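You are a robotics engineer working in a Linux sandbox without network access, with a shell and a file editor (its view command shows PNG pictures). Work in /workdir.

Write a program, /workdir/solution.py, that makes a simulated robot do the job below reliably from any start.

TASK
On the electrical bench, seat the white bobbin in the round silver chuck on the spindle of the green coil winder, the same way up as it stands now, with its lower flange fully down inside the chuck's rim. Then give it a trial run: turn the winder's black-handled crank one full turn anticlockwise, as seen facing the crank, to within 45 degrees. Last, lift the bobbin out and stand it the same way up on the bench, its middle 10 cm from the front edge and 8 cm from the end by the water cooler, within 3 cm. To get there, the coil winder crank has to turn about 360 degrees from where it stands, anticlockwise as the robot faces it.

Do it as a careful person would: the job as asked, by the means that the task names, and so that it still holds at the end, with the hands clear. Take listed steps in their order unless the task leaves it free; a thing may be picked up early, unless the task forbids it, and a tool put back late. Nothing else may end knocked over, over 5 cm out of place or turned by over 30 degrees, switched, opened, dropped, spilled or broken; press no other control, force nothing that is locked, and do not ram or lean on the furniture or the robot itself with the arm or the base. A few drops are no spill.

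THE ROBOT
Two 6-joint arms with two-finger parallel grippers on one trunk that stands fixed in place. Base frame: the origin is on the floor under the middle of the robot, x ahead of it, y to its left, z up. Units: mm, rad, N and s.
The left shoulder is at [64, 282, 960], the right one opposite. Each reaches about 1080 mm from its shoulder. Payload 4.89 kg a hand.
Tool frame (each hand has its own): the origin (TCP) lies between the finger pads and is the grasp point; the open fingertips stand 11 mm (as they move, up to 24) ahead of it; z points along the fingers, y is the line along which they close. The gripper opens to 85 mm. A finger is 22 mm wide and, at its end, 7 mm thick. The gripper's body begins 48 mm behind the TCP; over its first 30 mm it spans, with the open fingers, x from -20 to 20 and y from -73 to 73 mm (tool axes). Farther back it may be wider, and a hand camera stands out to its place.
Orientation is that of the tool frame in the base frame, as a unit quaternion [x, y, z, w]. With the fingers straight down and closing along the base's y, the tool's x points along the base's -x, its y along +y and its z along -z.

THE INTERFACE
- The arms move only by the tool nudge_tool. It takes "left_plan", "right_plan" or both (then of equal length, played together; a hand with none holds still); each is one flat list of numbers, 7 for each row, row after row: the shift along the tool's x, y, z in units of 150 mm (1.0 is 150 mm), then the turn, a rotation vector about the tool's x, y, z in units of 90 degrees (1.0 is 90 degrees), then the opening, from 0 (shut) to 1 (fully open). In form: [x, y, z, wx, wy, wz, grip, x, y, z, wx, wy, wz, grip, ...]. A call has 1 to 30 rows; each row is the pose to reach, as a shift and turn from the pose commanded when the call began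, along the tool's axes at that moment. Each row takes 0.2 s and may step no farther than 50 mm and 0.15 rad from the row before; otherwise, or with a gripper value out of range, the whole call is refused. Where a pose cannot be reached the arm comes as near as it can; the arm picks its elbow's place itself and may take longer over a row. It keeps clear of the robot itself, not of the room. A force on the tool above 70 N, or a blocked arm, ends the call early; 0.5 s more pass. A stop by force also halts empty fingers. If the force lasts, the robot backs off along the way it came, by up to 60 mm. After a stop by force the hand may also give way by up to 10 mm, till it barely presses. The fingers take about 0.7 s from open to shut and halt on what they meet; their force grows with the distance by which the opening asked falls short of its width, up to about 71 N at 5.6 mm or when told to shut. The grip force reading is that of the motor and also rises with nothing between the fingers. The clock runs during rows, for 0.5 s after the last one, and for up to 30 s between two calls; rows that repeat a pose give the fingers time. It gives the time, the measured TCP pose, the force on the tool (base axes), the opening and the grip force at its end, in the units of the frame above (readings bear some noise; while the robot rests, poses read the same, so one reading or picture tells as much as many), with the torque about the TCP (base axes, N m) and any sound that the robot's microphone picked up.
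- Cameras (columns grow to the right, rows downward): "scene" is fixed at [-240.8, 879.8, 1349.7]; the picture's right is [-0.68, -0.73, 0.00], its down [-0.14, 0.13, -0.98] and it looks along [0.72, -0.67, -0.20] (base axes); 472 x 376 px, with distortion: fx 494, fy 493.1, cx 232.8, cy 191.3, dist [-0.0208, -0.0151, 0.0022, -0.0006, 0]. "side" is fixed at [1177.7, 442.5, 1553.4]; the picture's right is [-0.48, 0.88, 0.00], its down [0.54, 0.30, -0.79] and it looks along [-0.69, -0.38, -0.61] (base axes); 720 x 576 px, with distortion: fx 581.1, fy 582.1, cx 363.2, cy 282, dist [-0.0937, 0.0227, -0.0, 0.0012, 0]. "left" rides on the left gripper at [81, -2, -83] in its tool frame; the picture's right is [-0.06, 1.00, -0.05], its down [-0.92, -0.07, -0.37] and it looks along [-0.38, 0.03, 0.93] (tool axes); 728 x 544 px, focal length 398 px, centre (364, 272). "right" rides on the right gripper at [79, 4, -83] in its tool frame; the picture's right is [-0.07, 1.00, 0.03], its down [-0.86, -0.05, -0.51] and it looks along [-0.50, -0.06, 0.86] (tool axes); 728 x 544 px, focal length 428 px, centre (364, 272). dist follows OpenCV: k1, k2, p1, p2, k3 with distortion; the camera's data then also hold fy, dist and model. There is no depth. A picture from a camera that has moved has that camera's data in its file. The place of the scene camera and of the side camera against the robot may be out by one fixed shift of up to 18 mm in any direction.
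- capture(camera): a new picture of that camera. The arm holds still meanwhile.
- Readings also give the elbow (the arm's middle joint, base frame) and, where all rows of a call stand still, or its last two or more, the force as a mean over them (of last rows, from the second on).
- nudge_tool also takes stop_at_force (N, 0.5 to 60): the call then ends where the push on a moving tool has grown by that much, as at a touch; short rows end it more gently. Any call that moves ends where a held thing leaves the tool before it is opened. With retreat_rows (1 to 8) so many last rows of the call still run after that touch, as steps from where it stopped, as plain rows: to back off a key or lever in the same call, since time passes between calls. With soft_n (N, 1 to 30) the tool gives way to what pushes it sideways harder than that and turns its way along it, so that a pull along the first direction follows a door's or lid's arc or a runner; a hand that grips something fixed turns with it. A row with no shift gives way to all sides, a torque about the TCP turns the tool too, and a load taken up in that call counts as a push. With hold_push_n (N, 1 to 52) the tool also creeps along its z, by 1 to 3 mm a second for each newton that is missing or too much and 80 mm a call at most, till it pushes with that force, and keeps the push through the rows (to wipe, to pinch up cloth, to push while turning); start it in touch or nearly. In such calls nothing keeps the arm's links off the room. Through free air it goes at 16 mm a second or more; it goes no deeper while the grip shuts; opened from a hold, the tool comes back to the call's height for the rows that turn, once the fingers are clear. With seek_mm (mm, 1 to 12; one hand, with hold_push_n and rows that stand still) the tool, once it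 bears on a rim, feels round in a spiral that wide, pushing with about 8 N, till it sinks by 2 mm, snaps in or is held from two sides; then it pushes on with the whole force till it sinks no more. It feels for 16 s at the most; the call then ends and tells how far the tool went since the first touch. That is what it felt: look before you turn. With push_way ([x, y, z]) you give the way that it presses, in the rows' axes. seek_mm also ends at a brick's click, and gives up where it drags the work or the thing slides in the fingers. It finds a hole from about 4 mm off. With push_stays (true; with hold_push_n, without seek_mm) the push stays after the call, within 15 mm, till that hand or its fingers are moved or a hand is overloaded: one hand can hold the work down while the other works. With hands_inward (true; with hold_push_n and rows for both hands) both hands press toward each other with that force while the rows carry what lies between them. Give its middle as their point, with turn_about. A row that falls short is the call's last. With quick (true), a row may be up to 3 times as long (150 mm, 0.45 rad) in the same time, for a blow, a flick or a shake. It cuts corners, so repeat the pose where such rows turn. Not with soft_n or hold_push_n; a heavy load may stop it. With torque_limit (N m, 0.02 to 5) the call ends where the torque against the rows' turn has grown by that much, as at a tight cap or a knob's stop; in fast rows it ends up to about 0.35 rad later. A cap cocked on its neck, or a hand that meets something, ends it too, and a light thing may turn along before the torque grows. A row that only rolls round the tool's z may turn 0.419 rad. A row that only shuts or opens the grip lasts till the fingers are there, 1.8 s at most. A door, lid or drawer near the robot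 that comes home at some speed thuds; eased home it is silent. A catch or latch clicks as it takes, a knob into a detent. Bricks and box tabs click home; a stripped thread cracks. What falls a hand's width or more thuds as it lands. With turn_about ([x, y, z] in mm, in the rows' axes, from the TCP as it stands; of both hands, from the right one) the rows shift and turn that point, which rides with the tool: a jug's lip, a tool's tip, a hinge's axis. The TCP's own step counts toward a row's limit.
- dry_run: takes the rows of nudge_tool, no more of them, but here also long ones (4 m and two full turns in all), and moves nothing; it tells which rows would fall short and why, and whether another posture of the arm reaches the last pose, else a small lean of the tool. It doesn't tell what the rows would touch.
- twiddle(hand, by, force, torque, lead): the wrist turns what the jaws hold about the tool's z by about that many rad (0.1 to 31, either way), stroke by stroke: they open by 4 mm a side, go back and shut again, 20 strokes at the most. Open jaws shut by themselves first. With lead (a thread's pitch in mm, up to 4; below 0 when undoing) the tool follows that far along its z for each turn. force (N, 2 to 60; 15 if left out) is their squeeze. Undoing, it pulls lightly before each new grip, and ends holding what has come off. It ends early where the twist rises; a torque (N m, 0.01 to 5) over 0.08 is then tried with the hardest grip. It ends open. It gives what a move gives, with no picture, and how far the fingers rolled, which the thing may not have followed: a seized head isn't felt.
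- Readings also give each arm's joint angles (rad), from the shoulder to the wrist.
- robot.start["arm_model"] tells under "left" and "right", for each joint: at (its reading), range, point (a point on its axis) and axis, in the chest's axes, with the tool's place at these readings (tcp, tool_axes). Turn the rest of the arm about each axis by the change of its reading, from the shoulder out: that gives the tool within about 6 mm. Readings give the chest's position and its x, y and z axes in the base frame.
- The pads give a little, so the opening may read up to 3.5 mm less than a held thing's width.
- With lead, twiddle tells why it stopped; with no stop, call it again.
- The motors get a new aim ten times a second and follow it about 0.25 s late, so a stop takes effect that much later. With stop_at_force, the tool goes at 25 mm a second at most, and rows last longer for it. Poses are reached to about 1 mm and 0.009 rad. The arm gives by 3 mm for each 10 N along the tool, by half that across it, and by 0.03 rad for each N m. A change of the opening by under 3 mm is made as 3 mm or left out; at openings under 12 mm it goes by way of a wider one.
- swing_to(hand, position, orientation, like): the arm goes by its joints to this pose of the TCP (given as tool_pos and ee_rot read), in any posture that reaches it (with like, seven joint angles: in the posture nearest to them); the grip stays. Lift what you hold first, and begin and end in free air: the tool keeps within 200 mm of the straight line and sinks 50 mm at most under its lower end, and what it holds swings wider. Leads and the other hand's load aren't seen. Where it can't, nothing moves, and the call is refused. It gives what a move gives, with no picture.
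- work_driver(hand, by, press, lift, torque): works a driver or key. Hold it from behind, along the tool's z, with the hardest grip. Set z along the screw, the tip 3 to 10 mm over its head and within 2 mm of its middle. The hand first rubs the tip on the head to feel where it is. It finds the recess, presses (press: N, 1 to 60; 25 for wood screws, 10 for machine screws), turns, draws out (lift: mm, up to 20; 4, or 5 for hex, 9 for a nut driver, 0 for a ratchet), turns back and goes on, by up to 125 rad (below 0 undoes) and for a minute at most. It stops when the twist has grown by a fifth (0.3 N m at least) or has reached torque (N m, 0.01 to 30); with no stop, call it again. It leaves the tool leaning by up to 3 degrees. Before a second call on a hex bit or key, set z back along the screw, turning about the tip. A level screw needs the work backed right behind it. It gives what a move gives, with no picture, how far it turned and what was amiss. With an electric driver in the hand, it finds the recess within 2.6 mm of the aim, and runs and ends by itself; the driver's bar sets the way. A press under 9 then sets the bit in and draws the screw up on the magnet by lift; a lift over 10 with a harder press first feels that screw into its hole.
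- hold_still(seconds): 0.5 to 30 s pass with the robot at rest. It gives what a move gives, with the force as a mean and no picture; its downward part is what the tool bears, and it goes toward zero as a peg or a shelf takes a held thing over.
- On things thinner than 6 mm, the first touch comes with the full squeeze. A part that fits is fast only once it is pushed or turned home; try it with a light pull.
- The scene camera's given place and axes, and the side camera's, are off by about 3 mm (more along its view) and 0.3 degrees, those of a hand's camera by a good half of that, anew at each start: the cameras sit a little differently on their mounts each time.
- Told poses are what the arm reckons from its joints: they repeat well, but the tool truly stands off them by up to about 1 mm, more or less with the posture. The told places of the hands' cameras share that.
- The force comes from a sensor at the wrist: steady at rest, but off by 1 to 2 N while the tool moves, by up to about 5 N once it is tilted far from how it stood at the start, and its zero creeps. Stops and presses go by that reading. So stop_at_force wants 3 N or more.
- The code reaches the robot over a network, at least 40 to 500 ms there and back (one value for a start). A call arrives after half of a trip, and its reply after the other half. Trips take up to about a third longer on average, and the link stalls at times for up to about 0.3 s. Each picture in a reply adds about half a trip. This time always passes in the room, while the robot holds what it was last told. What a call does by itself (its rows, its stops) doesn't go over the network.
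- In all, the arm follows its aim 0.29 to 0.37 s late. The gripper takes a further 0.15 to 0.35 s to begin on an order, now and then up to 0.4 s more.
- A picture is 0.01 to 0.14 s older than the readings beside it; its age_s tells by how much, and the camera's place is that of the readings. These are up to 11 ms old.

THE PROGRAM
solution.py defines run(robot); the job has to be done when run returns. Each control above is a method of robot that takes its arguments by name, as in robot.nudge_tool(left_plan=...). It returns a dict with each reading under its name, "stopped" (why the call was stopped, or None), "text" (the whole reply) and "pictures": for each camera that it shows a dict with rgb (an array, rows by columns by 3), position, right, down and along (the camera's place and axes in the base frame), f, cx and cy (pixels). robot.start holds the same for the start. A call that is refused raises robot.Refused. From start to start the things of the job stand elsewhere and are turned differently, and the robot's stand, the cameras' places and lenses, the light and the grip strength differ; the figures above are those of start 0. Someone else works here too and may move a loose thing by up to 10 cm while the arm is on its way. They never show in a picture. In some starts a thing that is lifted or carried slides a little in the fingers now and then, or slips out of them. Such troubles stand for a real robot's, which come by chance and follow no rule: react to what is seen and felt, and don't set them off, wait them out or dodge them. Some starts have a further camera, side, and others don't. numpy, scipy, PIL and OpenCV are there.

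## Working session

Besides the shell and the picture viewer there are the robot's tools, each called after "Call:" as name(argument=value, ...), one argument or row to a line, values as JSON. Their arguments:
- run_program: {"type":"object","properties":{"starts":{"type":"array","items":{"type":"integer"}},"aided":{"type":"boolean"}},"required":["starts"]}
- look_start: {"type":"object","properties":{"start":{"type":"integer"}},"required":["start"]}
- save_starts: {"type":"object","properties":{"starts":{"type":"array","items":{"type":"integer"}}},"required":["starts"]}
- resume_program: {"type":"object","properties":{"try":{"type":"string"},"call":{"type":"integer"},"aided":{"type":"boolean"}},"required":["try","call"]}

Start 0 reads:
clock: 0.0
left_tool_pos: [475.7, 297.5, 1265.3]
left_ee_rot: [0.0, 1.0, 0.0, 0.0]
left_ft_force: [0.0, 0.0, 0.0]
left_moment: [0.0, 0.0, 0.0]
left_gripper_width: 85.2
left_gripper_force: 0.0
left_joint angles: [-0.028, -0.14, 0.0, 1.382, 1.243, 1.571, -0.028]
left_elbow: [0.9, 411.0, 1380.9]
right_tool_pos: [445.2, -162.4, 1222.2]
right_ee_rot: [0.0, 1.0, 0.0, 0.001]
right_ft_force: [0.0, 0.0, 0.0]
right_moment: [0.0, 0.0, 0.0]
right_gripper_width: 85.2
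right_gripper_force: 0.0
right_joint angles: [0.297, -0.094, 0.0, 1.457, 1.365, 1.571, 0.297]
right_elbow: [20.1, -425.2, 1383.1]
chest position: [-0.2, -0.1, 959.9]
chest axes: [[1.0, -0.0001, 0.0], [0.0001, 1.0, 0.0], [0.0, 0.0, 1.0]]
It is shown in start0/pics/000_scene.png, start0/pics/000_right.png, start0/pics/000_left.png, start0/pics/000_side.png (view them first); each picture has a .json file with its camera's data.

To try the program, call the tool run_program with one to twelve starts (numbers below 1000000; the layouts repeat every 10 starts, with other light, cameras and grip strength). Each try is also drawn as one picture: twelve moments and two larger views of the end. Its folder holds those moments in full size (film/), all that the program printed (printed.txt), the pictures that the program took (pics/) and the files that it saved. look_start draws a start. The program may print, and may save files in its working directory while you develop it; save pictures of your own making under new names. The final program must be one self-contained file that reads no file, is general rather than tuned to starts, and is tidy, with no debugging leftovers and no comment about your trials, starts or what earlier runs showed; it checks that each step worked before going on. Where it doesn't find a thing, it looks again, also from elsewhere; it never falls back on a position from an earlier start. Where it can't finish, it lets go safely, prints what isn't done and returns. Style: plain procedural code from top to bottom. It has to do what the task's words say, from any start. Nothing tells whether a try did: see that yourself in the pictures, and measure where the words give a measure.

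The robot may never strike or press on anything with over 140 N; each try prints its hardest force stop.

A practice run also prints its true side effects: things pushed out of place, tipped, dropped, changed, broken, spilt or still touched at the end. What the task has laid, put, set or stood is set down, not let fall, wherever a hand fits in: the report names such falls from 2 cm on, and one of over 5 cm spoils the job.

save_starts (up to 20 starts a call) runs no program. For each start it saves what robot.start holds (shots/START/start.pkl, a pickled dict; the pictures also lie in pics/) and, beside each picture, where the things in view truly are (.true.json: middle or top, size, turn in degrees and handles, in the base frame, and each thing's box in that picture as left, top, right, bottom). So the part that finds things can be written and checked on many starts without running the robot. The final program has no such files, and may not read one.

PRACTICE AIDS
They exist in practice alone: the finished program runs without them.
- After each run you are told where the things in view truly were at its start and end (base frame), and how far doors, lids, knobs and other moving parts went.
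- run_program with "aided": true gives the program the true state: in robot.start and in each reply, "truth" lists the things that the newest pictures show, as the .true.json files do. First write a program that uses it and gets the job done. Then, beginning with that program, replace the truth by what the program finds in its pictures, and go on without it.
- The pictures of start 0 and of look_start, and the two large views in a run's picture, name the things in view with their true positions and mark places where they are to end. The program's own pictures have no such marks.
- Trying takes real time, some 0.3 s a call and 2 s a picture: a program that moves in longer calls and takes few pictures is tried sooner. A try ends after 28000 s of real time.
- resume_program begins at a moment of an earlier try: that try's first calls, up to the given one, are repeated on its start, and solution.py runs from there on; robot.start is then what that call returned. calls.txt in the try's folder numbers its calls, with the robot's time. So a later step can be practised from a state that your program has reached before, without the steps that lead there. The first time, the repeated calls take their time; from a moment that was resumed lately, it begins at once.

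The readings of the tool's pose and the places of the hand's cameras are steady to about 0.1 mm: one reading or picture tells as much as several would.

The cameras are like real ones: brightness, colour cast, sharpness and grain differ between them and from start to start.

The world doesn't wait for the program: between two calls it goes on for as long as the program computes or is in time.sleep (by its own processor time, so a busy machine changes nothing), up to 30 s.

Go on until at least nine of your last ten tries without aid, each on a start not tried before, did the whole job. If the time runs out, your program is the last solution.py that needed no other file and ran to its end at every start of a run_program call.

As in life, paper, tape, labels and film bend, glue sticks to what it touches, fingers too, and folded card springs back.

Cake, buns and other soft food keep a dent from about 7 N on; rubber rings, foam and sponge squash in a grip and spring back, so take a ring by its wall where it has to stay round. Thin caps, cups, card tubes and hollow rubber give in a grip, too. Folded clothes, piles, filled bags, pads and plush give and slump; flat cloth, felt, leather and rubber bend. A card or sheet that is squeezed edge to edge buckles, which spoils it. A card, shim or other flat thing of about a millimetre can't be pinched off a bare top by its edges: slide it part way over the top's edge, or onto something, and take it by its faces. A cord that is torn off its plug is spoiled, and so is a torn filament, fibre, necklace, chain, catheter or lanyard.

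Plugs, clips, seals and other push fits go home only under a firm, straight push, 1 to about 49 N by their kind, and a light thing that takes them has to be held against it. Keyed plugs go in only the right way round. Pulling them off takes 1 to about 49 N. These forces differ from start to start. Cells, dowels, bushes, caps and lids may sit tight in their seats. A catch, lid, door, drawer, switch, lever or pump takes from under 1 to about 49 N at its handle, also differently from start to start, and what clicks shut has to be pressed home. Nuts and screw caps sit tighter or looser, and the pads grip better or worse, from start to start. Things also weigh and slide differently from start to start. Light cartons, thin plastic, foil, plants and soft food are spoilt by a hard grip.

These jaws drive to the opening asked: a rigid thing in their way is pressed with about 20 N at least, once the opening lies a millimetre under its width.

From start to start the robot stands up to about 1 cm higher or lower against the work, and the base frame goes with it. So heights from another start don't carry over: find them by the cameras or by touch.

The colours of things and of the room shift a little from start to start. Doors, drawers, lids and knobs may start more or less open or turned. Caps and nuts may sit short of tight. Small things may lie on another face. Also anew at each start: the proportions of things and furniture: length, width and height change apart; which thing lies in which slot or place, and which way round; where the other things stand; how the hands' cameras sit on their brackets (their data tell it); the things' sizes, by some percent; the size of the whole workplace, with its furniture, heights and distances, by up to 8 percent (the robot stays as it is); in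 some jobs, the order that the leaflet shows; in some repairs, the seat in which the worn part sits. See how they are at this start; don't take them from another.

```bash
cd /workdir && ls -laR . | head -50 && cat start0/pics/*.json
```

```text
.:
total 16
drwxr-xr-x  4 agent agent 4096 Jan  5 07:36 .
drwxr-xr-x 22 root  root  4096 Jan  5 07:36 ..
drwxr-xr-x  2 agent agent 4096 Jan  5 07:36 pics
drwxr-xr-x  3 agent agent 4096 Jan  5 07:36 start0

./pics:
total 8
drwxr-xr-x 2 agent agent 4096 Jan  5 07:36 .
drwxr-xr-x 4 agent agent 4096 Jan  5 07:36 ..

./start0:
total 12
drwxr-xr-x 3 agent agent 4096 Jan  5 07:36 .
drwxr-xr-x 4 agent agent 4096 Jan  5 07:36 ..
drwxr-xr-x 2 agent agent 4096 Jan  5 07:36 pics

./start0/pics:
total 1780
drwxr-xr-x 2 agent agent   4096 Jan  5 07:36 .
drwxr-xr-x 3 agent agent   4096 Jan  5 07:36 ..
-rw-r--r-- 1 agent agent    194 Jan  1  1970 000_left.json
-rw-r--r-- 1 agent agent 518011 Jan  1  1970 000_left.png
-rw-r--r-- 1 agent agent    199 Jan  1  1970 000_right.json
-rw-r--r-- 1 agent agent 461595 Jan  1  1970 000_right.png
-rw-r--r-- 1 agent agent    277 Jan  1  1970 000_scene.json
-rw-r--r-- 1 agent agent 281022 Jan  1  1970 000_scene.png
-rw-r--r-- 1 agent agent    273 Jan  1  1970 000_side.json
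-rw-r--r-- 1 agent agent 530984 Jan  1  1970 000_side.png
{"position": [394.7, 295.7, 1348.7], "right": [0.0568, 0.997, 0.0535], "down": [0.9245, -0.0728, 0.3741], "along": [0.3768, 0.0282, -0.9259], "f": 397.6, "cx": 364.0, "cy": 272.0, "age_s": 0.05}{"position": [365.1, -158.1, 1304.2], "right": [0.0694, 0.9973, -0.0254], "down": [0.8605, -0.0469, 0.5074], "along": [0.5048, -0.0571, -0.8614], "f": 428.2, "cx": 364.0, "cy": 272.0, "age_s": 0.054}{"position": [-240.8, 879.8, 1349.7], "right": [-0.6791, -0.734, 0.0], "down": [-0.1441, 0.1333, -0.9805], "along": [0.7198, -0.6659, -0.1963], "f": 494.0, "cx": 232.8, "cy": 191.3, "fy": 493.1, "dist": [-0.0208, -0.0151, 0.0022, -0.0006, 0], "model": "radial", "age_s": 0.047}{"position": [1177.7, 442.5, 1553.4], "right": [-0.4817, 0.8763, 0.0], "down": [0.5383, 0.2959, -0.7891], "along": [-0.6915, -0.3801, -0.6143], "f": 581.1, "cx": 363.2, "cy": 282.0, "fy": 582.1, "dist": [-0.0937, 0.0227, -0.0, 0.0012, 0], "model": "radial", "age_s": 0.027}
```

View /workdir/start0/pics/000_scene.png

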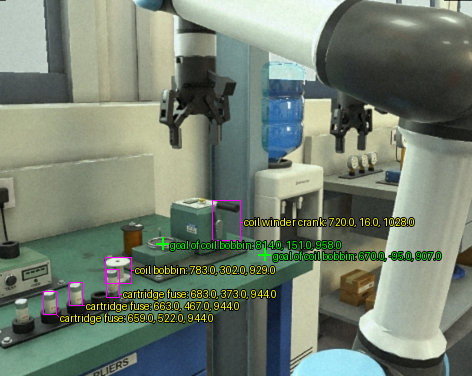

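View /workdir/start0/pics/000_right.png

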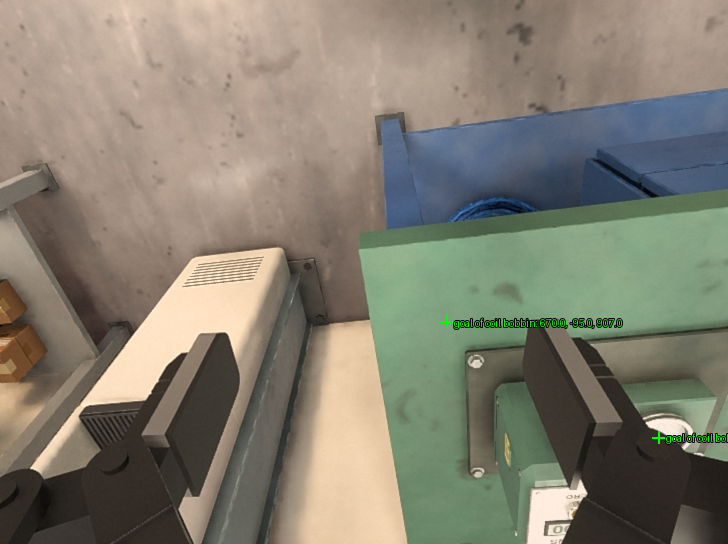

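View /workdir/start0/pics/000_left.png

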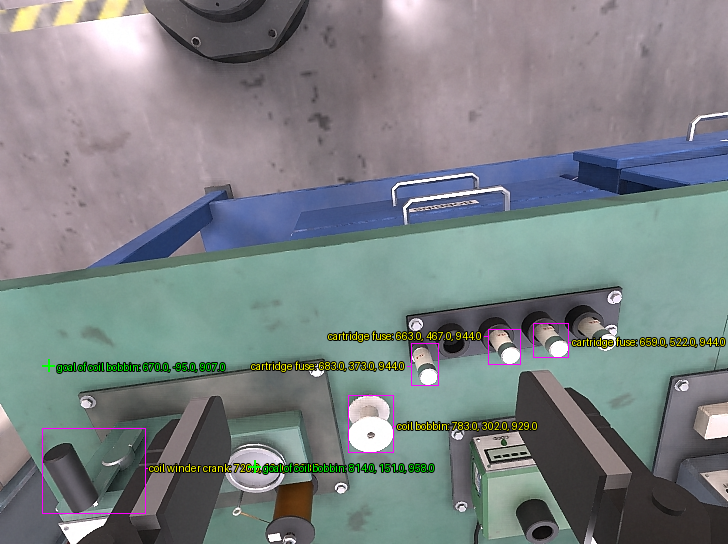

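View /workdir/start0/pics/000_side.png

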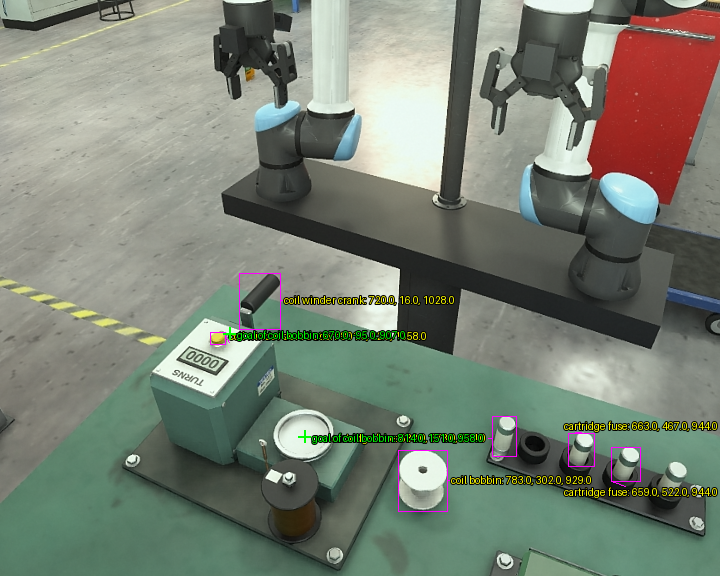

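Call:
save_starts(
  starts=[0,1,2,3,4,5,6,7,8,9,10,11,12,13,14,15,16,17,18,19],
)

```text
shots/0: start.pkl, pics/000_scene.true.json, pics/000_right.true.json, pics/000_left.true.json, pics/000_side.true.json
shots/1: start.pkl, pics/000_scene.true.json, pics/000_right.true.json, pics/000_left.true.json, pics/000_side.true.json
shots/2: start.pkl, pics/000_scene.true.json, pics/000_right.true.json, pics/000_left.true.json, pics/000_side.true.json
shots/3: start.pkl, pics/000_scene.true.json, pics/000_right.true.json, pics/000_left.true.json, pics/000_side.true.json
shots/4: start.pkl, pics/000_scene.true.json, pics/000_right.true.json, pics/000_left.true.json, pics/000_side.true.json
shots/5: start.pkl, pics/000_scene.true.json, pics/000_right.true.json, pics/000_left.true.json, pics/000_side.true.json
shots/6: start.pkl, pics/000_scene.true.json, pics/000_right.true.json, pics/000_left.true.json, pics/000_side.true.json
shots/7: start.pkl, pics/000_scene.true.json, pics/000_right.true.json, pics/000_left.true.json, pics/000_side.true.json
shots/8: start.pkl, pics/000_scene.true.json, pics/000_right.true.json, pics/000_left.true.json, pics/000_side.true.json
shots/9: start.pkl, pics/000_scene.true.json, pics/000_right.true.json, pics/000_left.true.json, pics/000_side.true.json
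shots/10: start.pkl, pics/000_scene.true.json, pics/000_right.true.json, pics/000_left.true.json, pics/000_side.true.json
shots/11: start.pkl, pics/000_scene.true.json, pics/000_right.true.json, pics/000_left.true.json, pics/000_side.true.json
shots/12: start.pkl, pics/000_scene.true.json, pics/000_right.true.json, pics/000_left.true.json, pics/000_side.true.json
shots/13: start.pkl, pics/000_scene.true.json, pics/000_right.true.json, pics/000_left.true.json, pics/000_side.true.json
shots/14: start.pkl, pics/000_scene.true.json, pics/000_right.true.json, pics/000_left.true.json, pics/000_side.true.json
shots/15: start.pkl, pics/000_scene.true.json, pics/000_right.true.json, pics/000_left.true.json, pics/000_side.true.json
shots/16: start.pkl, pics/000_scene.true.json, pics/000_right.true.json, pics/000_left.true.json, pics/000_side.true.json
shots/17: start.pkl, pics/000_scene.true.json, pics/000_right.true.json, pics/000_left.true.json, pics/000_side.true.json
shots/18: start.pkl, pics/000_scene.true.json, pics/000_right.true.json, pics/000_left.true.json, pics/000_side.true.json
shots/19: start.pkl, pics/000_scene.true.json, pics/000_right.true.json, pics/000_left.true.json, pics/000_side.true.json
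```

```bash
cd /workdir && ls -R shots | head -40; nproc; free -g; python3 -c "import cv2, scipy, numpy, sys; print(cv2.__version__, scipy.__version__, numpy.__version__, sys.version)"; pip list 2>/dev/null
```

```text
shots:
0
1
10
11
12
13
14
15
16
17
18
19
2
3
4
5
6
7
8
9

shots/0:
pics
start.pkl

shots/0/pics:
000_left.json
000_left.png
000_left.true.json
000_right.json
000_right.png
000_right.true.json
000_scene.json
000_scene.png
000_scene.true.json
000_side.json
000_side.png
000_side.true.json

2
               total        used        free      shared  buff/cache   available
Mem:               3           0           3           0           0           3
Swap:              0           0           0
4.12.0 1.16.1 2.3.5 3.13.15 (main, Aug  5 2026, 12:25:43) [GCC 15.3.0]
```

```bash
cd /workdir && for c in left right scene side; do echo $c; cat shots/0/pics/000_$c.true.json; echo; done; python3 -c "
import pickle,pprint
s=pickle.load(open('shots/0/start.pkl','rb'))
for k,v in s.items():
    if k=='pictures':
        for c,p in v.items(): print(c,{a:(b.shape if a=='rgb' else b) for a,b in p.items()})
    else: print(k); pprint.pprint(v,width=200)
"
```

```text
left
{"time_s": 0.0, "things": [{"name": "coil bobbin", "centre": [783.0, 302.0, 929.0], "size": [58.0, 58.0, 45.0], "yaw": -149.0, "tilt": 0, "foot_top_z": [907.0, 952.0], "box": [348, 395, 393, 452]}, {"name": "coil winder chuck", "top": [814.0, 151.0, 958.0], "size": [62.0, 62.0], "yaw": -86.0}, {"name": "coil winder crank", "centre": [720.0, 16.0, 1028.0], "handles": [[695.0, 14.0, 1057.0]], "moves": "turns", "axis": [-1.0, -0.07, 0.0], "pivot": [748.0, 18.0, 998.0], "now": -0.0, "shut_open": [0.0, 360.0], "box": [42, 428, 145, 513]}, {"name": "cartridge fuse", "centre": [683.0, 373.0, 944.0], "size": [22.0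, 22.0, 58.0], "yaw": -60.0, "tilt": 0, "foot_top_z": [915.0, 973.0], "box": [411, 343, 438, 385]}, {"name": "cartridge fuse", "centre": [663.0, 467.0, 944.0], "size": [22.0, 22.0, 58.0], "yaw": -86.0, "tilt": 0, "foot_top_z": [915.0, 973.0], "box": [488, 329, 520, 364]}, {"name": "coil winder zero button", "centre": [801.0, 22.0, 1058.0], "moves": "slides", "axis": [0.0, 0.0, -1.0], "now": -0.0, "shut_open": [0.0, 4.0]}, {"name": "cartridge fuse", "centre": [659.0, 522.0, 944.0], "size": [22.0, 22.0, 58.0], "yaw": -86.0, "tilt": 0, "foot_top_z": [915.0, 973.0], "box": [533, 323, 568, 357]}]}
right
{"time_s": 0.0, "things": [{"name": "coil bobbin", "centre": [783.0, 302.0, 929.0], "size": [58.0, 58.0, 45.0], "yaw": -149.0, "tilt": 0, "foot_top_z": [907.0, 952.0]}, {"name": "coil winder chuck", "top": [814.0, 151.0, 958.0], "size": [62.0, 62.0], "yaw": -86.0}, {"name": "coil winder crank", "centre": [720.0, 16.0, 1028.0], "handles": [[695.0, 14.0, 1057.0]], "moves": "turns", "axis": [-1.0, -0.07, 0.0], "pivot": [748.0, 18.0, 998.0], "now": -0.0, "shut_open": [0.0, 360.0]}, {"name": "cartridge fuse", "centre": [683.0, 373.0, 944.0], "size": [22.0, 22.0, 58.0], "yaw": -60.0, "tilt": 0, "foot_top_z": [915.0, 973.0]}, {"name": "cartridge fuse", "centre": [663.0, 467.0, 944.0], "size": [22.0, 22.0, 58.0], "yaw": -86.0, "tilt": 0, "foot_top_z": [915.0, 973.0]}, {"name": "coil winder zero button", "centre": [801.0, 22.0, 1058.0], "moves": "slides", "axis": [0.0, 0.0, -1.0], "now": -0.0, "shut_open": [0.0, 4.0]}, {"name": "cartridge fuse", "centre": [659.0, 522.0, 944.0], "size": [22.0, 22.0, 58.0], "yaw": -86.0, "tilt": 0, "foot_top_z": [915.0, 973.0]}]}
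scene
{"time_s": 0.0, "things": [{"name": "coil bobbin", "centre": [783.0, 302.0, 929.0], "size": [58.0, 58.0, 45.0], "yaw": -149.0, "tilt": 0, "foot_top_z": [907.0, 952.0], "box": [105, 257, 131, 283]}, {"name": "coil winder chuck", "top": [814.0, 151.0, 958.0], "size": [62.0, 62.0], "yaw": -86.0}, {"name": "coil winder crank", "centre": [720.0, 16.0, 1028.0], "handles": [[695.0, 14.0, 1057.0]], "moves": "turns", "axis": [-1.0, -0.07, 0.0], "pivot": [748.0, 18.0, 998.0], "now": -0.0, "shut_open": [0.0, 360.0], "box": [212, 200, 240, 240]}, {"name": "cartridge fuse", "centre": [683.0, 373.0, 944.0], "size": [22.0, 22.0, 58.0], "yaw": -60.0, "tilt": 0, "foot_top_z": [915.0, 973.0], "box": [106, 269, 119, 297]}, {"name": "cartridge fuse", "centre": [663.0, 467.0, 944.0], "size": [22.0, 22.0, 58.0], "yaw": -86.0, "tilt": 0, "foot_top_z": [915.0, 973.0], "box": [69, 282, 82, 305]}, {"name": "coil winder zero button", "centre": [801.0, 22.0, 1058.0], "moves": "slides", "axis": [0.0, 0.0, -1.0], "now": -0.0, "shut_open": [0.0, 4.0]}, {"name": "cartridge fuse", "centre": [659.0, 522.0, 944.0], "size": [22.0, 22.0, 58.0], "yaw": -86.0, "tilt": 0, "foot_top_z": [915.0, 973.0], "box": [43, 291, 56, 314]}]}
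side
{"time_s": 0.0, "things": [{"name": "coil bobbin", "centre": [783.0, 302.0, 929.0], "size": [58.0, 58.0, 45.0], "yaw": -149.0, "tilt": 0, "foot_top_z": [907.0, 952.0], "box": [398, 450, 447, 511]}, {"name": "coil winder chuck", "top": [814.0, 151.0, 958.0], "size": [62.0, 62.0], "yaw": -86.0}, {"name": "coil winder crank", "centre": [720.0, 16.0, 1028.0], "handles": [[695.0, 14.0, 1057.0]], "moves": "turns", "axis": [-1.0, -0.07, 0.0], "pivot": [748.0, 18.0, 998.0], "now": -0.0, "shut_open": [0.0, 360.0], "box": [239, 273, 280, 329]}, {"name": "cartridge fuse", "centre": [683.0, 373.0, 944.0], "size": [22.0, 22.0, 58.0], "yaw": -60.0, "tilt": 0, "foot_top_z": [915.0, 973.0], "box": [492, 416, 516, 456]}, {"name": "cartridge fuse", "centre": [663.0, 467.0, 944.0], "size": [22.0, 22.0, 58.0], "yaw": -86.0, "tilt": 0, "foot_top_z": [915.0, 973.0], "box": [568, 433, 594, 466]}, {"name": "coil winder zero button", "centre": [801.0, 22.0, 1058.0], "moves": "slides", "axis": [0.0, 0.0, -1.0], "now": -0.0, "shut_open": [0.0, 4.0], "box": [210, 332, 225, 344]}, {"name": "cartridge fuse", "centre": [659.0, 522.0, 944.0], "size": [22.0, 22.0, 58.0], "yaw": -86.0, "tilt": 0, "foot_top_z": [915.0, 973.0], "box": [611, 447, 640, 481]}]}
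stopped
None
text
('clock: 0.0\n'
 'left_tool_pos: [475.7, 297.5, 1265.3]\n'
 'left_ee_rot: [0.0, 1.0, 0.0, 0.0]\n'
 'left_ft_force: [0.0, 0.0, 0.0]\n'
 'left_moment: [0.0, 0.0, 0.0]\n'
 'left_gripper_width: 85.2\n'
 'left_gripper_force: 0.0\n'
 'left_joint angles: [-0.028, -0.14, 0.0, 1.382, 1.243, 1.571, -0.028]\n'
 'left_elbow: [0.9, 411.0, 1380.9]\n'
 'right_tool_pos: [445.2, -162.4, 1222.2]\n'
 'right_ee_rot: [0.0, 1.0, 0.0, 0.001]\n'
 'right_ft_force: [0.0, 0.0, 0.0]\n'
 'right_moment: [0.0, 0.0, 0.0]\n'
 'right_gripper_width: 85.2\n'
 'right_gripper_force: 0.0\n'
 'right_joint angles: [0.297, -0.094, 0.0, 1.457, 1.365, 1.571, 0.297]\n'
 'right_elbow: [20.1, -425.2, 1383.1]\n'
 'chest position: [-0.2, -0.1, 959.9]\n'
 'chest axes: [[1.0, -0.0001, 0.0], [0.0001, 1.0, 0.0], [0.0, 0.0, 1.0]]')
clock
0.0
left_tool_pos
[475.7, 297.5, 1265.3]
left_ee_rot
[0.0, 1.0, 0.0, 0.0]
left_ft_force
[0.0, 0.0, 0.0]
left_moment
[0.0, 0.0, 0.0]
left_gripper_width
85.2
left_gripper_force
0.0
left_joint angles
[-0.028, -0.14, 0.0, 1.382, 1.243, 1.571, -0.028]
left_elbow
[0.9, 411.0, 1380.9]
right_tool_pos
[445.2, -162.4, 1222.2]
right_ee_rot
[0.0, 1.0, 0.0, 0.001]
right_ft_force
[0.0, 0.0, 0.0]
right_moment
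[0.0, 0.0, 0.0]
right_gripper_width
85.2
right_gripper_force
0.0
right_joint angles
[0.297, -0.094, 0.0, 1.457, 1.365, 1.571, 0.297]
right_elbow
[20.1, -425.2, 1383.1]
chest position
[-0.2, -0.1, 959.9]
chest axes
[[1.0, -0.0001, 0.0], [0.0001, 1.0, 0.0], [0.0, 0.0, 1.0]]
scene {'position': array([-240.8,  879.8, 1349.7]), 'right': array([-0.6791, -0.734 ,  0.    ]), 'down': array([-0.1441,  0.1333, -0.9805]), 'along': array([ 0.7198, -0.6659, -0.1963]), 'f': 494.0, 'cx': 232.8, 'cy': 191.3, 'fy': 493.1, 'dist': array([-0.0208, -0.0151,  0.0022, -0.0006,  0.    ]), 'model': 'radial', 'age_s': 0.047, 'rgb': (376, 472, 3)}
right {'position': array([ 365.1, -158.1, 1304.2]), 'right': array([ 0.0694,  0.9973, -0.0254]), 'down': array([ 0.8605, -0.0469,  0.5074]), 'along': array([ 0.5048, -0.0571, -0.8614]), 'f': 428.2, 'cx': 364.0, 'cy': 272.0, 'age_s': 0.054, 'rgb': (544, 728, 3)}
left {'position': array([ 394.7,  295.7, 1348.7]), 'right': array([0.0568, 0.997 , 0.0535]), 'down': array([ 0.9245, -0.0728,  0.3741]), 'along': array([ 0.3768,  0.0282, -0.9259]), 'f': 397.6, 'cx': 364.0, 'cy': 272.0, 'age_s': 0.05, 'rgb': (544, 728, 3)}
side {'position': array([1177.7,  442.5, 1553.4]), 'right': array([-0.4817,  0.8763,  0.    ]), 'down': array([ 0.5383,  0.2959, -0.7891]), 'along': array([-0.6915, -0.3801, -0.6143]), 'f': 581.1, 'cx': 363.2, 'cy': 282.0, 'fy': 582.1, 'dist': array([-0.0937,  0.0227, -0.    ,  0.0012,  0.    ]), 'model': 'radial', 'age_s': 0.027, 'rgb': (576, 720, 3)}
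arm_model
{'left': {'at': [-0.02775, -0.13928, 0.0, 1.3816, 1.2425, 1.57132, -0.02758],
          'axis': [[0.0, 0.0, -1.0], [-0.0278, 0.9996, 0.0], [0.0, 0.0, 0.0], [-0.0278, 0.9996, 0.0], [0.0278, -0.9996, 0.0], [0.9996, 0.0278, 0.0002], [-0.0001, -0.0006, 1.0]],
          'point': [[60.0, 420.0, 0.0], [63.8, 282.1, 0.0], [63.8, 282.1, 0.0], [1.2, 411.4, 420.9], [372.1, 421.7, 547.3], [375.6, 294.7, 547.3], [475.6, 297.6, 447.4]],
          'range': [[-2.96706, 2.96706], [-1.65806, 1.95477], [0.0, 0.0], [0.03491, 2.86234], [-1.15192, 4.76475], [-2.96706, 2.96706], [-3.05433, 3.05433]],
          'slides': [False, False, False, False, False, False, False],
          'tcp': [475.6, 297.6, 305.3],
          'tool_axes': [[-1.0, -0.0002, -0.0001], [-0.0002, 1.0, 0.0006], [0.0001, 0.0006, -1.0]]},
 'right': {'at': [0.29653, -0.0946, 0.0, 1.45735, 1.36397, 1.57132, 0.29601],
           'axis': [[0.0, 0.0, 1.0], [-0.2922, 0.9564, 0.0], [0.0, 0.0, 0.0], [-0.2922, 0.9564, 0.0], [0.2922, -0.9564, 0.0], [-0.9564, -0.2922, -0.0013], [0.0014, -0.0002, -1.0]],
           'point': [[60.0, -420.0, 0.0], [19.7, -288.0, 0.0], [19.7, -288.0, 0.0], [19.5, -425.0, 423.1], [386.3, -313.0, 504.1], [349.2, -191.5, 504.1], [445.0, -162.3, 404.2]],
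           'range': [[-2.96706, 2.96706], [-1.65806, 1.95477], [0.0, 0.0], [0.03491, 2.86234], [-1.15192, 4.76475], [-2.96706, 2.96706], [-3.05433, 3.05433]],
           'slides': [False, False, False, False, False, False, False],
           'tcp': [445.2, -162.3, 262.2],
           'tool_axes': [[-1.0, -0.0006, -0.0014], [-0.0006, 1.0, -0.0002], [0.0014, -0.0002, -1.0]]}}
```

```bash
cd /workdir && python3 -c "
import pickle,json,numpy as np
for i in range(20):
    s=pickle.load(open(f'shots/{i}/start.pkl','rb'))
    t=json.load(open(f'shots/{i}/pics/000_left.true.json'))['things']
    print('==',i,list(s['pictures']),s['left_tool_pos'],s['right_tool_pos'],s['left_ee_rot'],s['chest position'])
    for x in t:
        if 'fuse' not in x['name'] and 'button' not in x['name']:
            print('  ',{k:v for k,v in x.items() if k not in('box','moves','shut_open')})
    print('   ',[ (x['name'],x['centre']) for x in t if 'fuse' in x['name']])
"
python3 -c "
from PIL import Image
for cam,w,h in [('left',728,544),('right',728,544),('side',720,576),('scene',472,376)]:
    W,H=(480,360)
    M=Image.new('RGB',(W*4,H*3))
    for i in range(12):
        M.paste(Image.open(f'/workdir/shots/{i}/pics/000_{cam}.png').resize((W,H),Image.LANCZOS),((i%4)*W,(i//4)*H))
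    M.save(f'/workdir/pics/m_{cam}.png')
"
```

```text
== 0 ['scene', 'right', 'left', 'side'] [475.7, 297.5, 1265.3] [445.2, -162.4, 1222.2] [0.0, 1.0, 0.0, 0.0] [-0.2, -0.1, 959.9]
   {'name': 'coil bobbin', 'centre': [783.0, 302.0, 929.0], 'size': [58.0, 58.0, 45.0], 'yaw': -149.0, 'tilt': 0, 'foot_top_z': [907.0, 952.0]}
   {'name': 'coil winder chuck', 'top': [814.0, 151.0, 958.0], 'size': [62.0, 62.0], 'yaw': -86.0}
   {'name': 'coil winder crank', 'centre': [720.0, 16.0, 1028.0], 'handles': [[695.0, 14.0, 1057.0]], 'axis': [-1.0, -0.07, 0.0], 'pivot': [748.0, 18.0, 998.0], 'now': -0.0}
    [('cartridge fuse', [683.0, 373.0, 944.0]), ('cartridge fuse', [663.0, 467.0, 944.0]), ('cartridge fuse', [659.0, 522.0, 944.0])]
== 1 ['scene', 'right', 'left', 'side'] [606.5, 216.3, 1082.4] [553.0, -239.0, 1098.3] [0.0, 1.0, 0.0, 0.0] [-0.1, -0.1, 960.0]
   {'name': 'coil bobbin', 'centre': [723.0, 106.0, 830.0], 'size': [51.0, 51.0, 41.0], 'yaw': 111.0, 'tilt': 0, 'foot_top_z': [809.0, 850.0]}
   {'name': 'coil winder chuck', 'top': [762.0, -44.0, 855.0], 'size': [55.0, 55.0], 'yaw': -142.0}
   {'name': 'coil winder crank', 'centre': [616.0, -42.0, 917.0], 'handles': [[602.0, -24.0, 942.0]], 'axis': [-0.62, 0.79, 0.0], 'pivot': [631.0, -62.0, 890.0], 'now': -0.0}
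   {'name': 'coil winder spindle', 'centre': [762.0, -44.0, 852.0], 'axis': [0.0, 0.0, 1.0], 'pivot': [762.0, -44.0, 847.0], 'now': -0.0}
   {'name': 'coil winder supply spool', 'centre': [831.0, -86.0, 852.0], 'axis': [0.0, 0.0, 1.0], 'pivot': [831.0, -86.0, 847.0], 'now': 0.0}
    [('cartridge fuse', [879.0, 193.0, 843.0]), ('cartridge fuse', [919.0, 224.0, 843.0]), ('cartridge fuse', [958.0, 255.0, 843.0])]
== 2 ['scene', 'right', 'left', 'side'] [523.5, 199.9, 1188.3] [427.2, -205.3, 1242.6] [0.0, 1.0, 0.0, 0.0] [0.1, 0.0, 960.1]
   {'name': 'coil bobbin', 'centre': [691.0, 143.0, 918.0], 'size': [58.0, 58.0, 45.0], 'yaw': 74.0, 'tilt': 0, 'foot_top_z': [896.0, 941.0]}
   {'name': 'coil winder chuck', 'top': [837.0, 83.0, 946.0], 'size': [61.0, 61.0], 'yaw': -89.0}
   {'name': 'coil winder crank', 'centre': [740.0, -45.0, 1014.0], 'handles': [[715.0, -45.0, 1042.0]], 'axis': [-1.0, -0.03, 0.0], 'pivot': [767.0, -44.0, 985.0], 'now': -0.0}
   {'name': 'coil winder spindle', 'centre': [837.0, 83.0, 944.0], 'axis': [0.0, 0.0, 1.0], 'pivot': [837.0, 83.0, 938.0], 'now': -0.0}
    [('cartridge fuse', [694.0, 298.0, 932.0]), ('cartridge fuse', [704.0, 396.0, 932.0]), ('cartridge fuse', [702.0, 453.0, 932.0]), ('cartridge fuse', [701.0, 509.0, 932.0])]
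== 3 ['scene', 'right', 'left', 'side'] [570.9, 219.6, 1141.4] [519.2, -210.7, 1049.4] [0.0, 1.0, 0.0, -0.001] [0.0, -0.0, 960.0]
   {'name': 'coil bobbin', 'centre': [746.0, 114.0, 806.0], 'size': [50.0, 50.0, 38.0], 'yaw': 136.0, 'tilt': 0, 'foot_top_z': [787.0, 825.0]}
   {'name': 'coil winder chuck', 'top': [950.0, 101.0, 832.0], 'size': [54.0, 54.0], 'yaw': -84.0}
   {'name': 'coil winder crank', 'centre': [873.0, -19.0, 893.0], 'handles': [[850.0, -21.0, 917.0]], 'axis': [-0.99, -0.1, 0.0], 'pivot': [896.0, -16.0, 866.0], 'now': -0.0}
    [('cartridge fuse', [815.0, 323.0, 821.0]), ('cartridge fuse', [810.0, 371.0, 821.0]), ('cartridge fuse', [805.0, 419.0, 821.0])]
== 4 ['scene', 'right', 'left', 'side'] [552.7, 234.2, 1122.1] [514.4, -222.1, 1152.5] [0.0, 1.0, 0.0, 0.001] [-0.1, -0.0, 959.8]
   {'name': 'coil bobbin', 'centre': [682.0, 184.0, 829.0], 'size': [52.0, 52.0, 40.0], 'yaw': 106.0, 'tilt': 0, 'foot_top_z': [809.0, 849.0]}
   {'name': 'coil winder chuck', 'top': [828.0, 101.0, 855.0], 'size': [56.0, 56.0], 'yaw': -89.0}
   {'name': 'coil winder crank', 'centre': [738.0, -16.0, 918.0], 'handles': [[714.0, -16.0, 943.0]], 'axis': [-1.0, -0.01, 0.0], 'pivot': [762.0, -16.0, 891.0], 'now': -0.0}
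   {'name': 'coil winder spindle', 'centre': [828.0, 101.0, 853.0], 'axis': [0.0, 0.0, 1.0], 'pivot': [828.0, 101.0, 847.0], 'now': -0.0}
    [('cartridge fuse', [709.0, 308.0, 844.0]), ('cartridge fuse', [709.0, 390.0, 844.0]), ('cartridge fuse', [708.0, 443.0, 844.0]), ('cartridge fuse', [708.0, 495.0, 844.0])]
== 5 ['scene', 'right', 'left', 'side'] [383.7, 58.6, 1209.1] [446.7, -338.8, 1265.4] [0.0, 1.0, 0.0, 0.001] [-0.1, -0.0, 960.1]
   {'name': 'coil bobbin', 'centre': [663.0, 110.0, 914.0], 'size': [58.0, 58.0, 44.0], 'yaw': 94.0, 'tilt': 0, 'foot_top_z': [892.0, 936.0]}
   {'name': 'coil winder chuck', 'top': [818.0, -51.0, 943.0], 'size': [61.0, 61.0], 'yaw': -95.0}
   {'name': 'coil winder crank', 'centre': [707.0, -168.0, 1011.0], 'handles': [[682.0, -165.0, 1039.0]], 'axis': [-1.0, 0.08, 0.0], 'pivot': [734.0, -170.0, 981.0], 'now': -0.0}
   {'name': 'electrical bench top', 'top': [993.0, 1039.0, 892.0], 'size': [2787.0, 650.0], 'yaw': -95.0}
    []
== 6 ['scene', 'right', 'left', 'side'] [533.8, 169.8, 1127.2] [600.6, -262.5, 1110.1] [0.0, 1.0, 0.0, 0.0] [0.0, -0.1, 959.8]
   {'name': 'coil bobbin', 'centre': [652.0, 62.0, 846.0], 'size': [51.0, 51.0, 41.0], 'yaw': 10.0, 'tilt': 0, 'foot_top_z': [826.0, 866.0]}
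   {'name': 'coil winder chuck', 'top': [839.0, 33.0, 872.0], 'size': [56.0, 56.0], 'yaw': -89.0}
   {'name': 'coil winder crank', 'centre': [750.0, -84.0, 935.0], 'handles': [[727.0, -85.0, 960.0]], 'axis': [-1.0, -0.03, 0.0], 'pivot': [775.0, -84.0, 907.0], 'now': -0.0}
   {'name': 'electrical bench top', 'top': [890.0, 1043.0, 826.0], 'size': [2553.0, 595.0], 'yaw': -89.0}
   {'name': 'coil winder spindle', 'centre': [839.0, 33.0, 870.0], 'axis': [0.0, 0.0, 1.0], 'pivot': [839.0, 33.0, 864.0], 'now': -0.0}
    [('cartridge fuse', [722.0, 230.0, 859.0]), ('cartridge fuse', [716.0, 321.0, 859.0]), ('cartridge fuse', [715.0, 373.0, 859.0]), ('cartridge fuse', [714.0, 425.0, 859.0])]
== 7 ['scene', 'right', 'left', 'side'] [495.2, 263.1, 1102.9] [463.9, -99.2, 1175.6] [0.0, 1.0, 0.0, 0.0] [-0.2, 0.0, 960.1]
   {'name': 'coil bobbin', 'centre': [721.0, 265.0, 847.0], 'size': [53.0, 53.0, 42.0], 'yaw': 128.0, 'tilt': 0, 'foot_top_z': [825.0, 868.0]}
   {'name': 'coil winder chuck', 'top': [807.0, 141.0, 872.0], 'size': [56.0, 56.0], 'yaw': -86.0}
   {'name': 'coil winder crank', 'centre': [722.0, 19.0, 935.0], 'handles': [[698.0, 18.0, 961.0]], 'axis': [-1.0, -0.06, 0.0], 'pivot': [746.0, 21.0, 908.0], 'now': -0.0}
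   {'name': 'coil winder spindle', 'centre': [807.0, 141.0, 870.0], 'axis': [0.0, 0.0, 1.0], 'pivot': [807.0, 141.0, 864.0], 'now': -0.0}
    [('cartridge fuse', [659.0, 349.0, 861.0]), ('cartridge fuse', [672.0, 426.0, 861.0]), ('cartridge fuse', [669.0, 478.0, 861.0]), ('cartridge fuse', [665.0, 529.0, 861.0])]
== 8 ['scene', 'right', 'left', 'side'] [516.3, 218.3, 1196.5] [440.0, -176.8, 1241.8] [0.0, 1.0, 0.0, 0.0] [0.0, -0.0, 960.0]
   {'name': 'coil bobbin', 'centre': [613.0, 185.0, 923.0], 'size': [56.0, 56.0, 46.0], 'yaw': -139.0, 'tilt': 0, 'foot_top_z': [901.0, 946.0]}
   {'name': 'coil winder chuck', 'top': [829.0, 36.0, 951.0], 'size': [61.0, 61.0], 'yaw': -92.0}
   {'name': 'coil winder crank', 'centre': [723.0, -86.0, 1020.0], 'handles': [[698.0, -85.0, 1048.0]], 'axis': [-1.0, 0.04, 0.0], 'pivot': [751.0, -87.0, 990.0], 'now': -0.0}
   {'name': 'coil winder spindle', 'centre': [829.0, 36.0, 949.0], 'axis': [0.0, 0.0, 1.0], 'pivot': [829.0, 36.0, 943.0], 'now': -0.0}
    [('cartridge fuse', [712.0, 306.0, 939.0]), ('cartridge fuse', [714.0, 361.0, 939.0]), ('cartridge fuse', [716.0, 415.0, 939.0]), ('cartridge fuse', [718.0, 469.0, 939.0])]
== 9 ['scene', 'right', 'left', 'side'] [465.2, 92.0, 1165.3] [508.7, -396.6, 1203.6] [-0.001, 1.0, 0.0, 0.0] [0.0, -0.2, 959.9]
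   {'name': 'coil bobbin', 'centre': [605.0, -104.0, 906.0], 'size': [56.0, 56.0, 43.0], 'yaw': -122.0, 'tilt': 0, 'foot_top_z': [884.0, 928.0]}
   {'name': 'coil winder chuck', 'top': [840.0, -70.0, 934.0], 'size': [60.0, 60.0], 'yaw': -96.0}
   {'name': 'coil winder crank', 'centre': [729.0, -183.0, 1001.0], 'handles': [[704.0, -181.0, 1028.0]], 'axis': [-0.99, 0.1, 0.0], 'pivot': [755.0, -186.0, 972.0], 'now': -0.0}
    [('cartridge fuse', [725.0, 174.0, 920.0]), ('cartridge fuse', [749.0, 254.0, 920.0]), ('cartridge fuse', [754.0, 307.0, 920.0])]
== 10 ['scene', 'right', 'left', 'side'] [477.6, 294.1, 1248.1] [370.4, -113.7, 1255.8] [0.0, 1.0, 0.001, -0.001] [-0.1, -0.1, 960.0]
   {'name': 'coil bobbin', 'centre': [783.0, 302.0, 929.0], 'size': [58.0, 58.0, 45.0], 'yaw': -149.0, 'tilt': 0, 'foot_top_z': [907.0, 952.0]}
   {'name': 'coil winder chuck', 'top': [814.0, 151.0, 958.0], 'size': [62.0, 62.0], 'yaw': -86.0}
   {'name': 'coil winder crank', 'centre': [720.0, 16.0, 1028.0], 'handles': [[695.0, 14.0, 1057.0]], 'axis': [-1.0, -0.07, 0.0], 'pivot': [748.0, 18.0, 998.0], 'now': -0.0}
    [('cartridge fuse', [683.0, 373.0, 944.0]), ('cartridge fuse', [663.0, 467.0, 944.0]), ('cartridge fuse', [659.0, 522.0, 944.0])]
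== 11 ['scene', 'right', 'left', 'side'] [541.2, 298.7, 1114.3] [537.3, -263.1, 1142.6] [0.0, 1.0, 0.0, 0.0] [-0.1, -0.1, 960.0]
   {'name': 'coil bobbin', 'centre': [723.0, 106.0, 830.0], 'size': [51.0, 51.0, 41.0], 'yaw': 111.0, 'tilt': 0, 'foot_top_z': [809.0, 850.0]}
   {'name': 'coil winder chuck', 'top': [762.0, -44.0, 855.0], 'size': [55.0, 55.0], 'yaw': -142.0}
   {'name': 'coil winder crank', 'centre': [616.0, -42.0, 917.0], 'handles': [[602.0, -24.0, 942.0]], 'axis': [-0.62, 0.79, 0.0], 'pivot': [631.0, -62.0, 890.0], 'now': -0.0}
   {'name': 'coil winder spindle', 'centre': [762.0, -44.0, 852.0], 'axis': [0.0, 0.0, 1.0], 'pivot': [762.0, -44.0, 847.0], 'now': -0.0}
   {'name': 'coil winder supply spool', 'centre': [831.0, -86.0, 852.0], 'axis': [0.0, 0.0, 1.0], 'pivot': [831.0, -86.0, 847.0], 'now': 0.0}
    [('cartridge fuse', [879.0, 193.0, 843.0])]
== 12 ['scene', 'right', 'left', 'side'] [440.8, 175.8, 1234.3] [515.2, -220.7, 1185.2] [-0.001, 1.0, 0.0, 0.001] [-0.0, 0.0, 960.0]
   {'name': 'coil bobbin', 'centre': [691.0, 143.0, 918.0], 'size': [58.0, 58.0, 45.0], 'yaw': 74.0, 'tilt': 0, 'foot_top_z': [896.0, 941.0]}
   {'name': 'coil winder chuck', 'top': [837.0, 83.0, 946.0], 'size': [61.0, 61.0], 'yaw': -89.0}
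   {'name': 'coil winder crank', 'centre': [740.0, -45.0, 1014.0], 'handles': [[715.0, -45.0, 1042.0]], 'axis': [-1.0, -0.03, 0.0], 'pivot': [767.0, -44.0, 985.0], 'now': -0.0}
    [('cartridge fuse', [694.0, 298.0, 932.0])]
== 13 ['scene', 'right', 'left', 'side'] [587.1, 236.3, 1091.5] [567.4, -202.5, 1119.6] [0.0, 1.0, 0.0, 0.0] [0.1, 0.0, 959.8]
   {'name': 'coil bobbin', 'centre': [746.0, 114.0, 806.0], 'size': [50.0, 50.0, 38.0], 'yaw': 136.0, 'tilt': 0, 'foot_top_z': [787.0, 825.0]}
   {'name': 'coil winder chuck', 'top': [950.0, 101.0, 832.0], 'size': [54.0, 54.0], 'yaw': -84.0}
   {'name': 'coil winder crank', 'centre': [873.0, -19.0, 893.0], 'handles': [[850.0, -21.0, 917.0]], 'axis': [-0.99, -0.1, 0.0], 'pivot': [896.0, -16.0, 866.0], 'now': -0.0}
    [('cartridge fuse', [815.0, 323.0, 821.0]), ('cartridge fuse', [810.0, 371.0, 821.0]), ('cartridge fuse', [805.0, 419.0, 821.0]), ('cartridge fuse', [801.0, 499.0, 821.0])]
== 14 ['scene', 'right', 'left', 'side'] [484.2, 282.1, 1155.6] [578.5, -265.8, 1147.6] [0.001, 1.0, 0.0, 0.0] [-0.0, -0.1, 960.0]
   {'name': 'coil bobbin', 'centre': [682.0, 184.0, 829.0], 'size': [52.0, 52.0, 40.0], 'yaw': 106.0, 'tilt': 0, 'foot_top_z': [809.0, 849.0]}
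   {'name': 'coil winder chuck', 'top': [828.0, 101.0, 855.0], 'size': [56.0, 56.0], 'yaw': -89.0}
   {'name': 'coil winder crank', 'centre': [738.0, -16.0, 918.0], 'handles': [[714.0, -16.0, 943.0]], 'axis': [-1.0, -0.01, 0.0], 'pivot': [762.0, -16.0, 891.0], 'now': -0.0}
    [('cartridge fuse', [709.0, 308.0, 844.0]), ('cartridge fuse', [709.0, 390.0, 844.0]), ('cartridge fuse', [708.0, 443.0, 844.0]), ('cartridge fuse', [708.0, 495.0, 844.0])]
== 15 ['scene', 'right', 'left', 'side'] [372.6, 108.2, 1268.9] [473.3, -359.2, 1235.2] [0.0, 1.0, 0.001, -0.001] [-0.0, 0.1, 960.0]
   {'name': 'coil bobbin', 'centre': [663.0, 109.0, 914.0], 'size': [58.0, 58.0, 44.0], 'yaw': 94.0, 'tilt': 0, 'foot_top_z': [892.0, 936.0]}
   {'name': 'coil winder chuck', 'top': [818.0, -51.0, 943.0], 'size': [61.0, 61.0], 'yaw': -95.0}
   {'name': 'coil winder crank', 'centre': [707.0, -168.0, 1011.0], 'handles': [[682.0, -166.0, 1039.0]], 'axis': [-1.0, 0.08, 0.0], 'pivot': [734.0, -170.0, 981.0], 'now': -0.0}
    []
== 16 ['scene', 'right', 'left', 'side'] [529.2, 185.5, 1176.3] [473.8, -299.3, 1110.5] [-0.002, 1.0, 0.002, 0.0] [0.2, 0.2, 959.9]
   {'name': 'coil bobbin', 'centre': [652.0, 62.0, 846.0], 'size': [51.0, 51.0, 41.0], 'yaw': 10.0, 'tilt': 0, 'foot_top_z': [826.0, 866.0]}
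   {'name': 'coil winder chuck', 'top': [839.0, 33.0, 872.0], 'size': [56.0, 56.0], 'yaw': -89.0}
   {'name': 'coil winder crank', 'centre': [750.0, -84.0, 935.0], 'handles': [[727.0, -85.0, 960.0]], 'axis': [-1.0, -0.03, 0.0], 'pivot': [775.0, -84.0, 907.0], 'now': -0.0}
    [('cartridge fuse', [722.0, 230.0, 859.0]), ('cartridge fuse', [716.0, 321.0, 859.0]), ('cartridge fuse', [715.0, 373.0, 859.0]), ('cartridge fuse', [714.0, 425.0, 859.0])]
== 17 ['scene', 'right', 'left', 'side'] [577.9, 346.0, 1128.7] [518.9, -212.5, 1152.7] [-0.001, 1.0, 0.001, -0.001] [0.2, -0.0, 959.9]
   {'name': 'coil bobbin', 'centre': [721.0, 265.0, 847.0], 'size': [53.0, 53.0, 42.0], 'yaw': 128.0, 'tilt': 0, 'foot_top_z': [825.0, 868.0]}
   {'name': 'coil winder chuck', 'top': [807.0, 141.0, 872.0], 'size': [56.0, 56.0], 'yaw': -86.0}
   {'name': 'coil winder crank', 'centre': [722.0, 19.0, 935.0], 'handles': [[698.0, 18.0, 961.0]], 'axis': [-1.0, -0.06, 0.0], 'pivot': [746.0, 21.0, 908.0], 'now': -0.0}
   {'name': 'coil winder spindle', 'centre': [807.0, 141.0, 870.0], 'axis': [0.0, 0.0, 1.0], 'pivot': [807.0, 141.0, 864.0], 'now': -0.0}
   {'name': 'coil winder supply spool', 'centre': [882.0, 175.0, 869.0], 'axis': [0.0, 0.0, 1.0], 'pivot': [882.0, 175.0, 864.0], 'now': 0.0}
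   {'name': 'electrical bench pliers drawer', 'centre': [665.0, 423.0, 698.0], 'handles': [[480.0, 411.0, 706.0]], 'axis': [-1.0, -0.06, 0.0], 'now': 60.2}
    [('cartridge fuse', [659.0, 349.0, 861.0]), ('cartridge fuse', [672.0, 426.0, 861.0]), ('cartridge fuse', [669.0, 478.0, 861.0]), ('cartridge fuse', [665.0, 529.0, 861.0]), ('fuse tester test button', [812.0, 493.0, 869.0])]
== 18 ['scene', 'right', 'left', 'side'] [364.5, 132.7, 1270.7] [352.9, -160.6, 1284.9] [0.001, 1.0, 0.0, 0.0] [0.1, -0.2, 960.0]
   {'name': 'coil bobbin', 'centre': [613.0, 185.0, 923.0], 'size': [56.0, 56.0, 46.0], 'yaw': -139.0, 'tilt': 0, 'foot_top_z': [901.0, 946.0]}
   {'name': 'coil winder chuck', 'top': [829.0, 36.0, 951.0], 'size': [61.0, 61.0], 'yaw': -92.0}
   {'name': 'coil winder crank', 'centre': [723.0, -86.0, 1020.0], 'handles': [[698.0, -85.0, 1048.0]], 'axis': [-1.0, 0.04, 0.0], 'pivot': [751.0, -87.0, 990.0], 'now': -0.0}
    []
== 19 ['scene', 'right', 'left', 'side'] [467.1, 85.2, 1199.2] [474.4, -299.3, 1185.8] [0.0, 1.0, 0.0, 0.0] [-0.1, -0.2, 960.0]
   {'name': 'coil bobbin', 'centre': [605.0, -104.0, 906.0], 'size': [56.0, 56.0, 43.0], 'yaw': -122.0, 'tilt': 0, 'foot_top_z': [884.0, 928.0]}
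   {'name': 'coil winder chuck', 'top': [840.0, -70.0, 934.0], 'size': [60.0, 60.0], 'yaw': -96.0}
   {'name': 'coil winder crank', 'centre': [729.0, -183.0, 1001.0], 'handles': [[704.0, -181.0, 1028.0]], 'axis': [-0.99, 0.1, 0.0], 'pivot': [755.0, -186.0, 972.0], 'now': -0.0}
    [('cartridge fuse', [725.0, 174.0, 920.0]), ('cartridge fuse', [749.0, 254.0, 920.0])]
```

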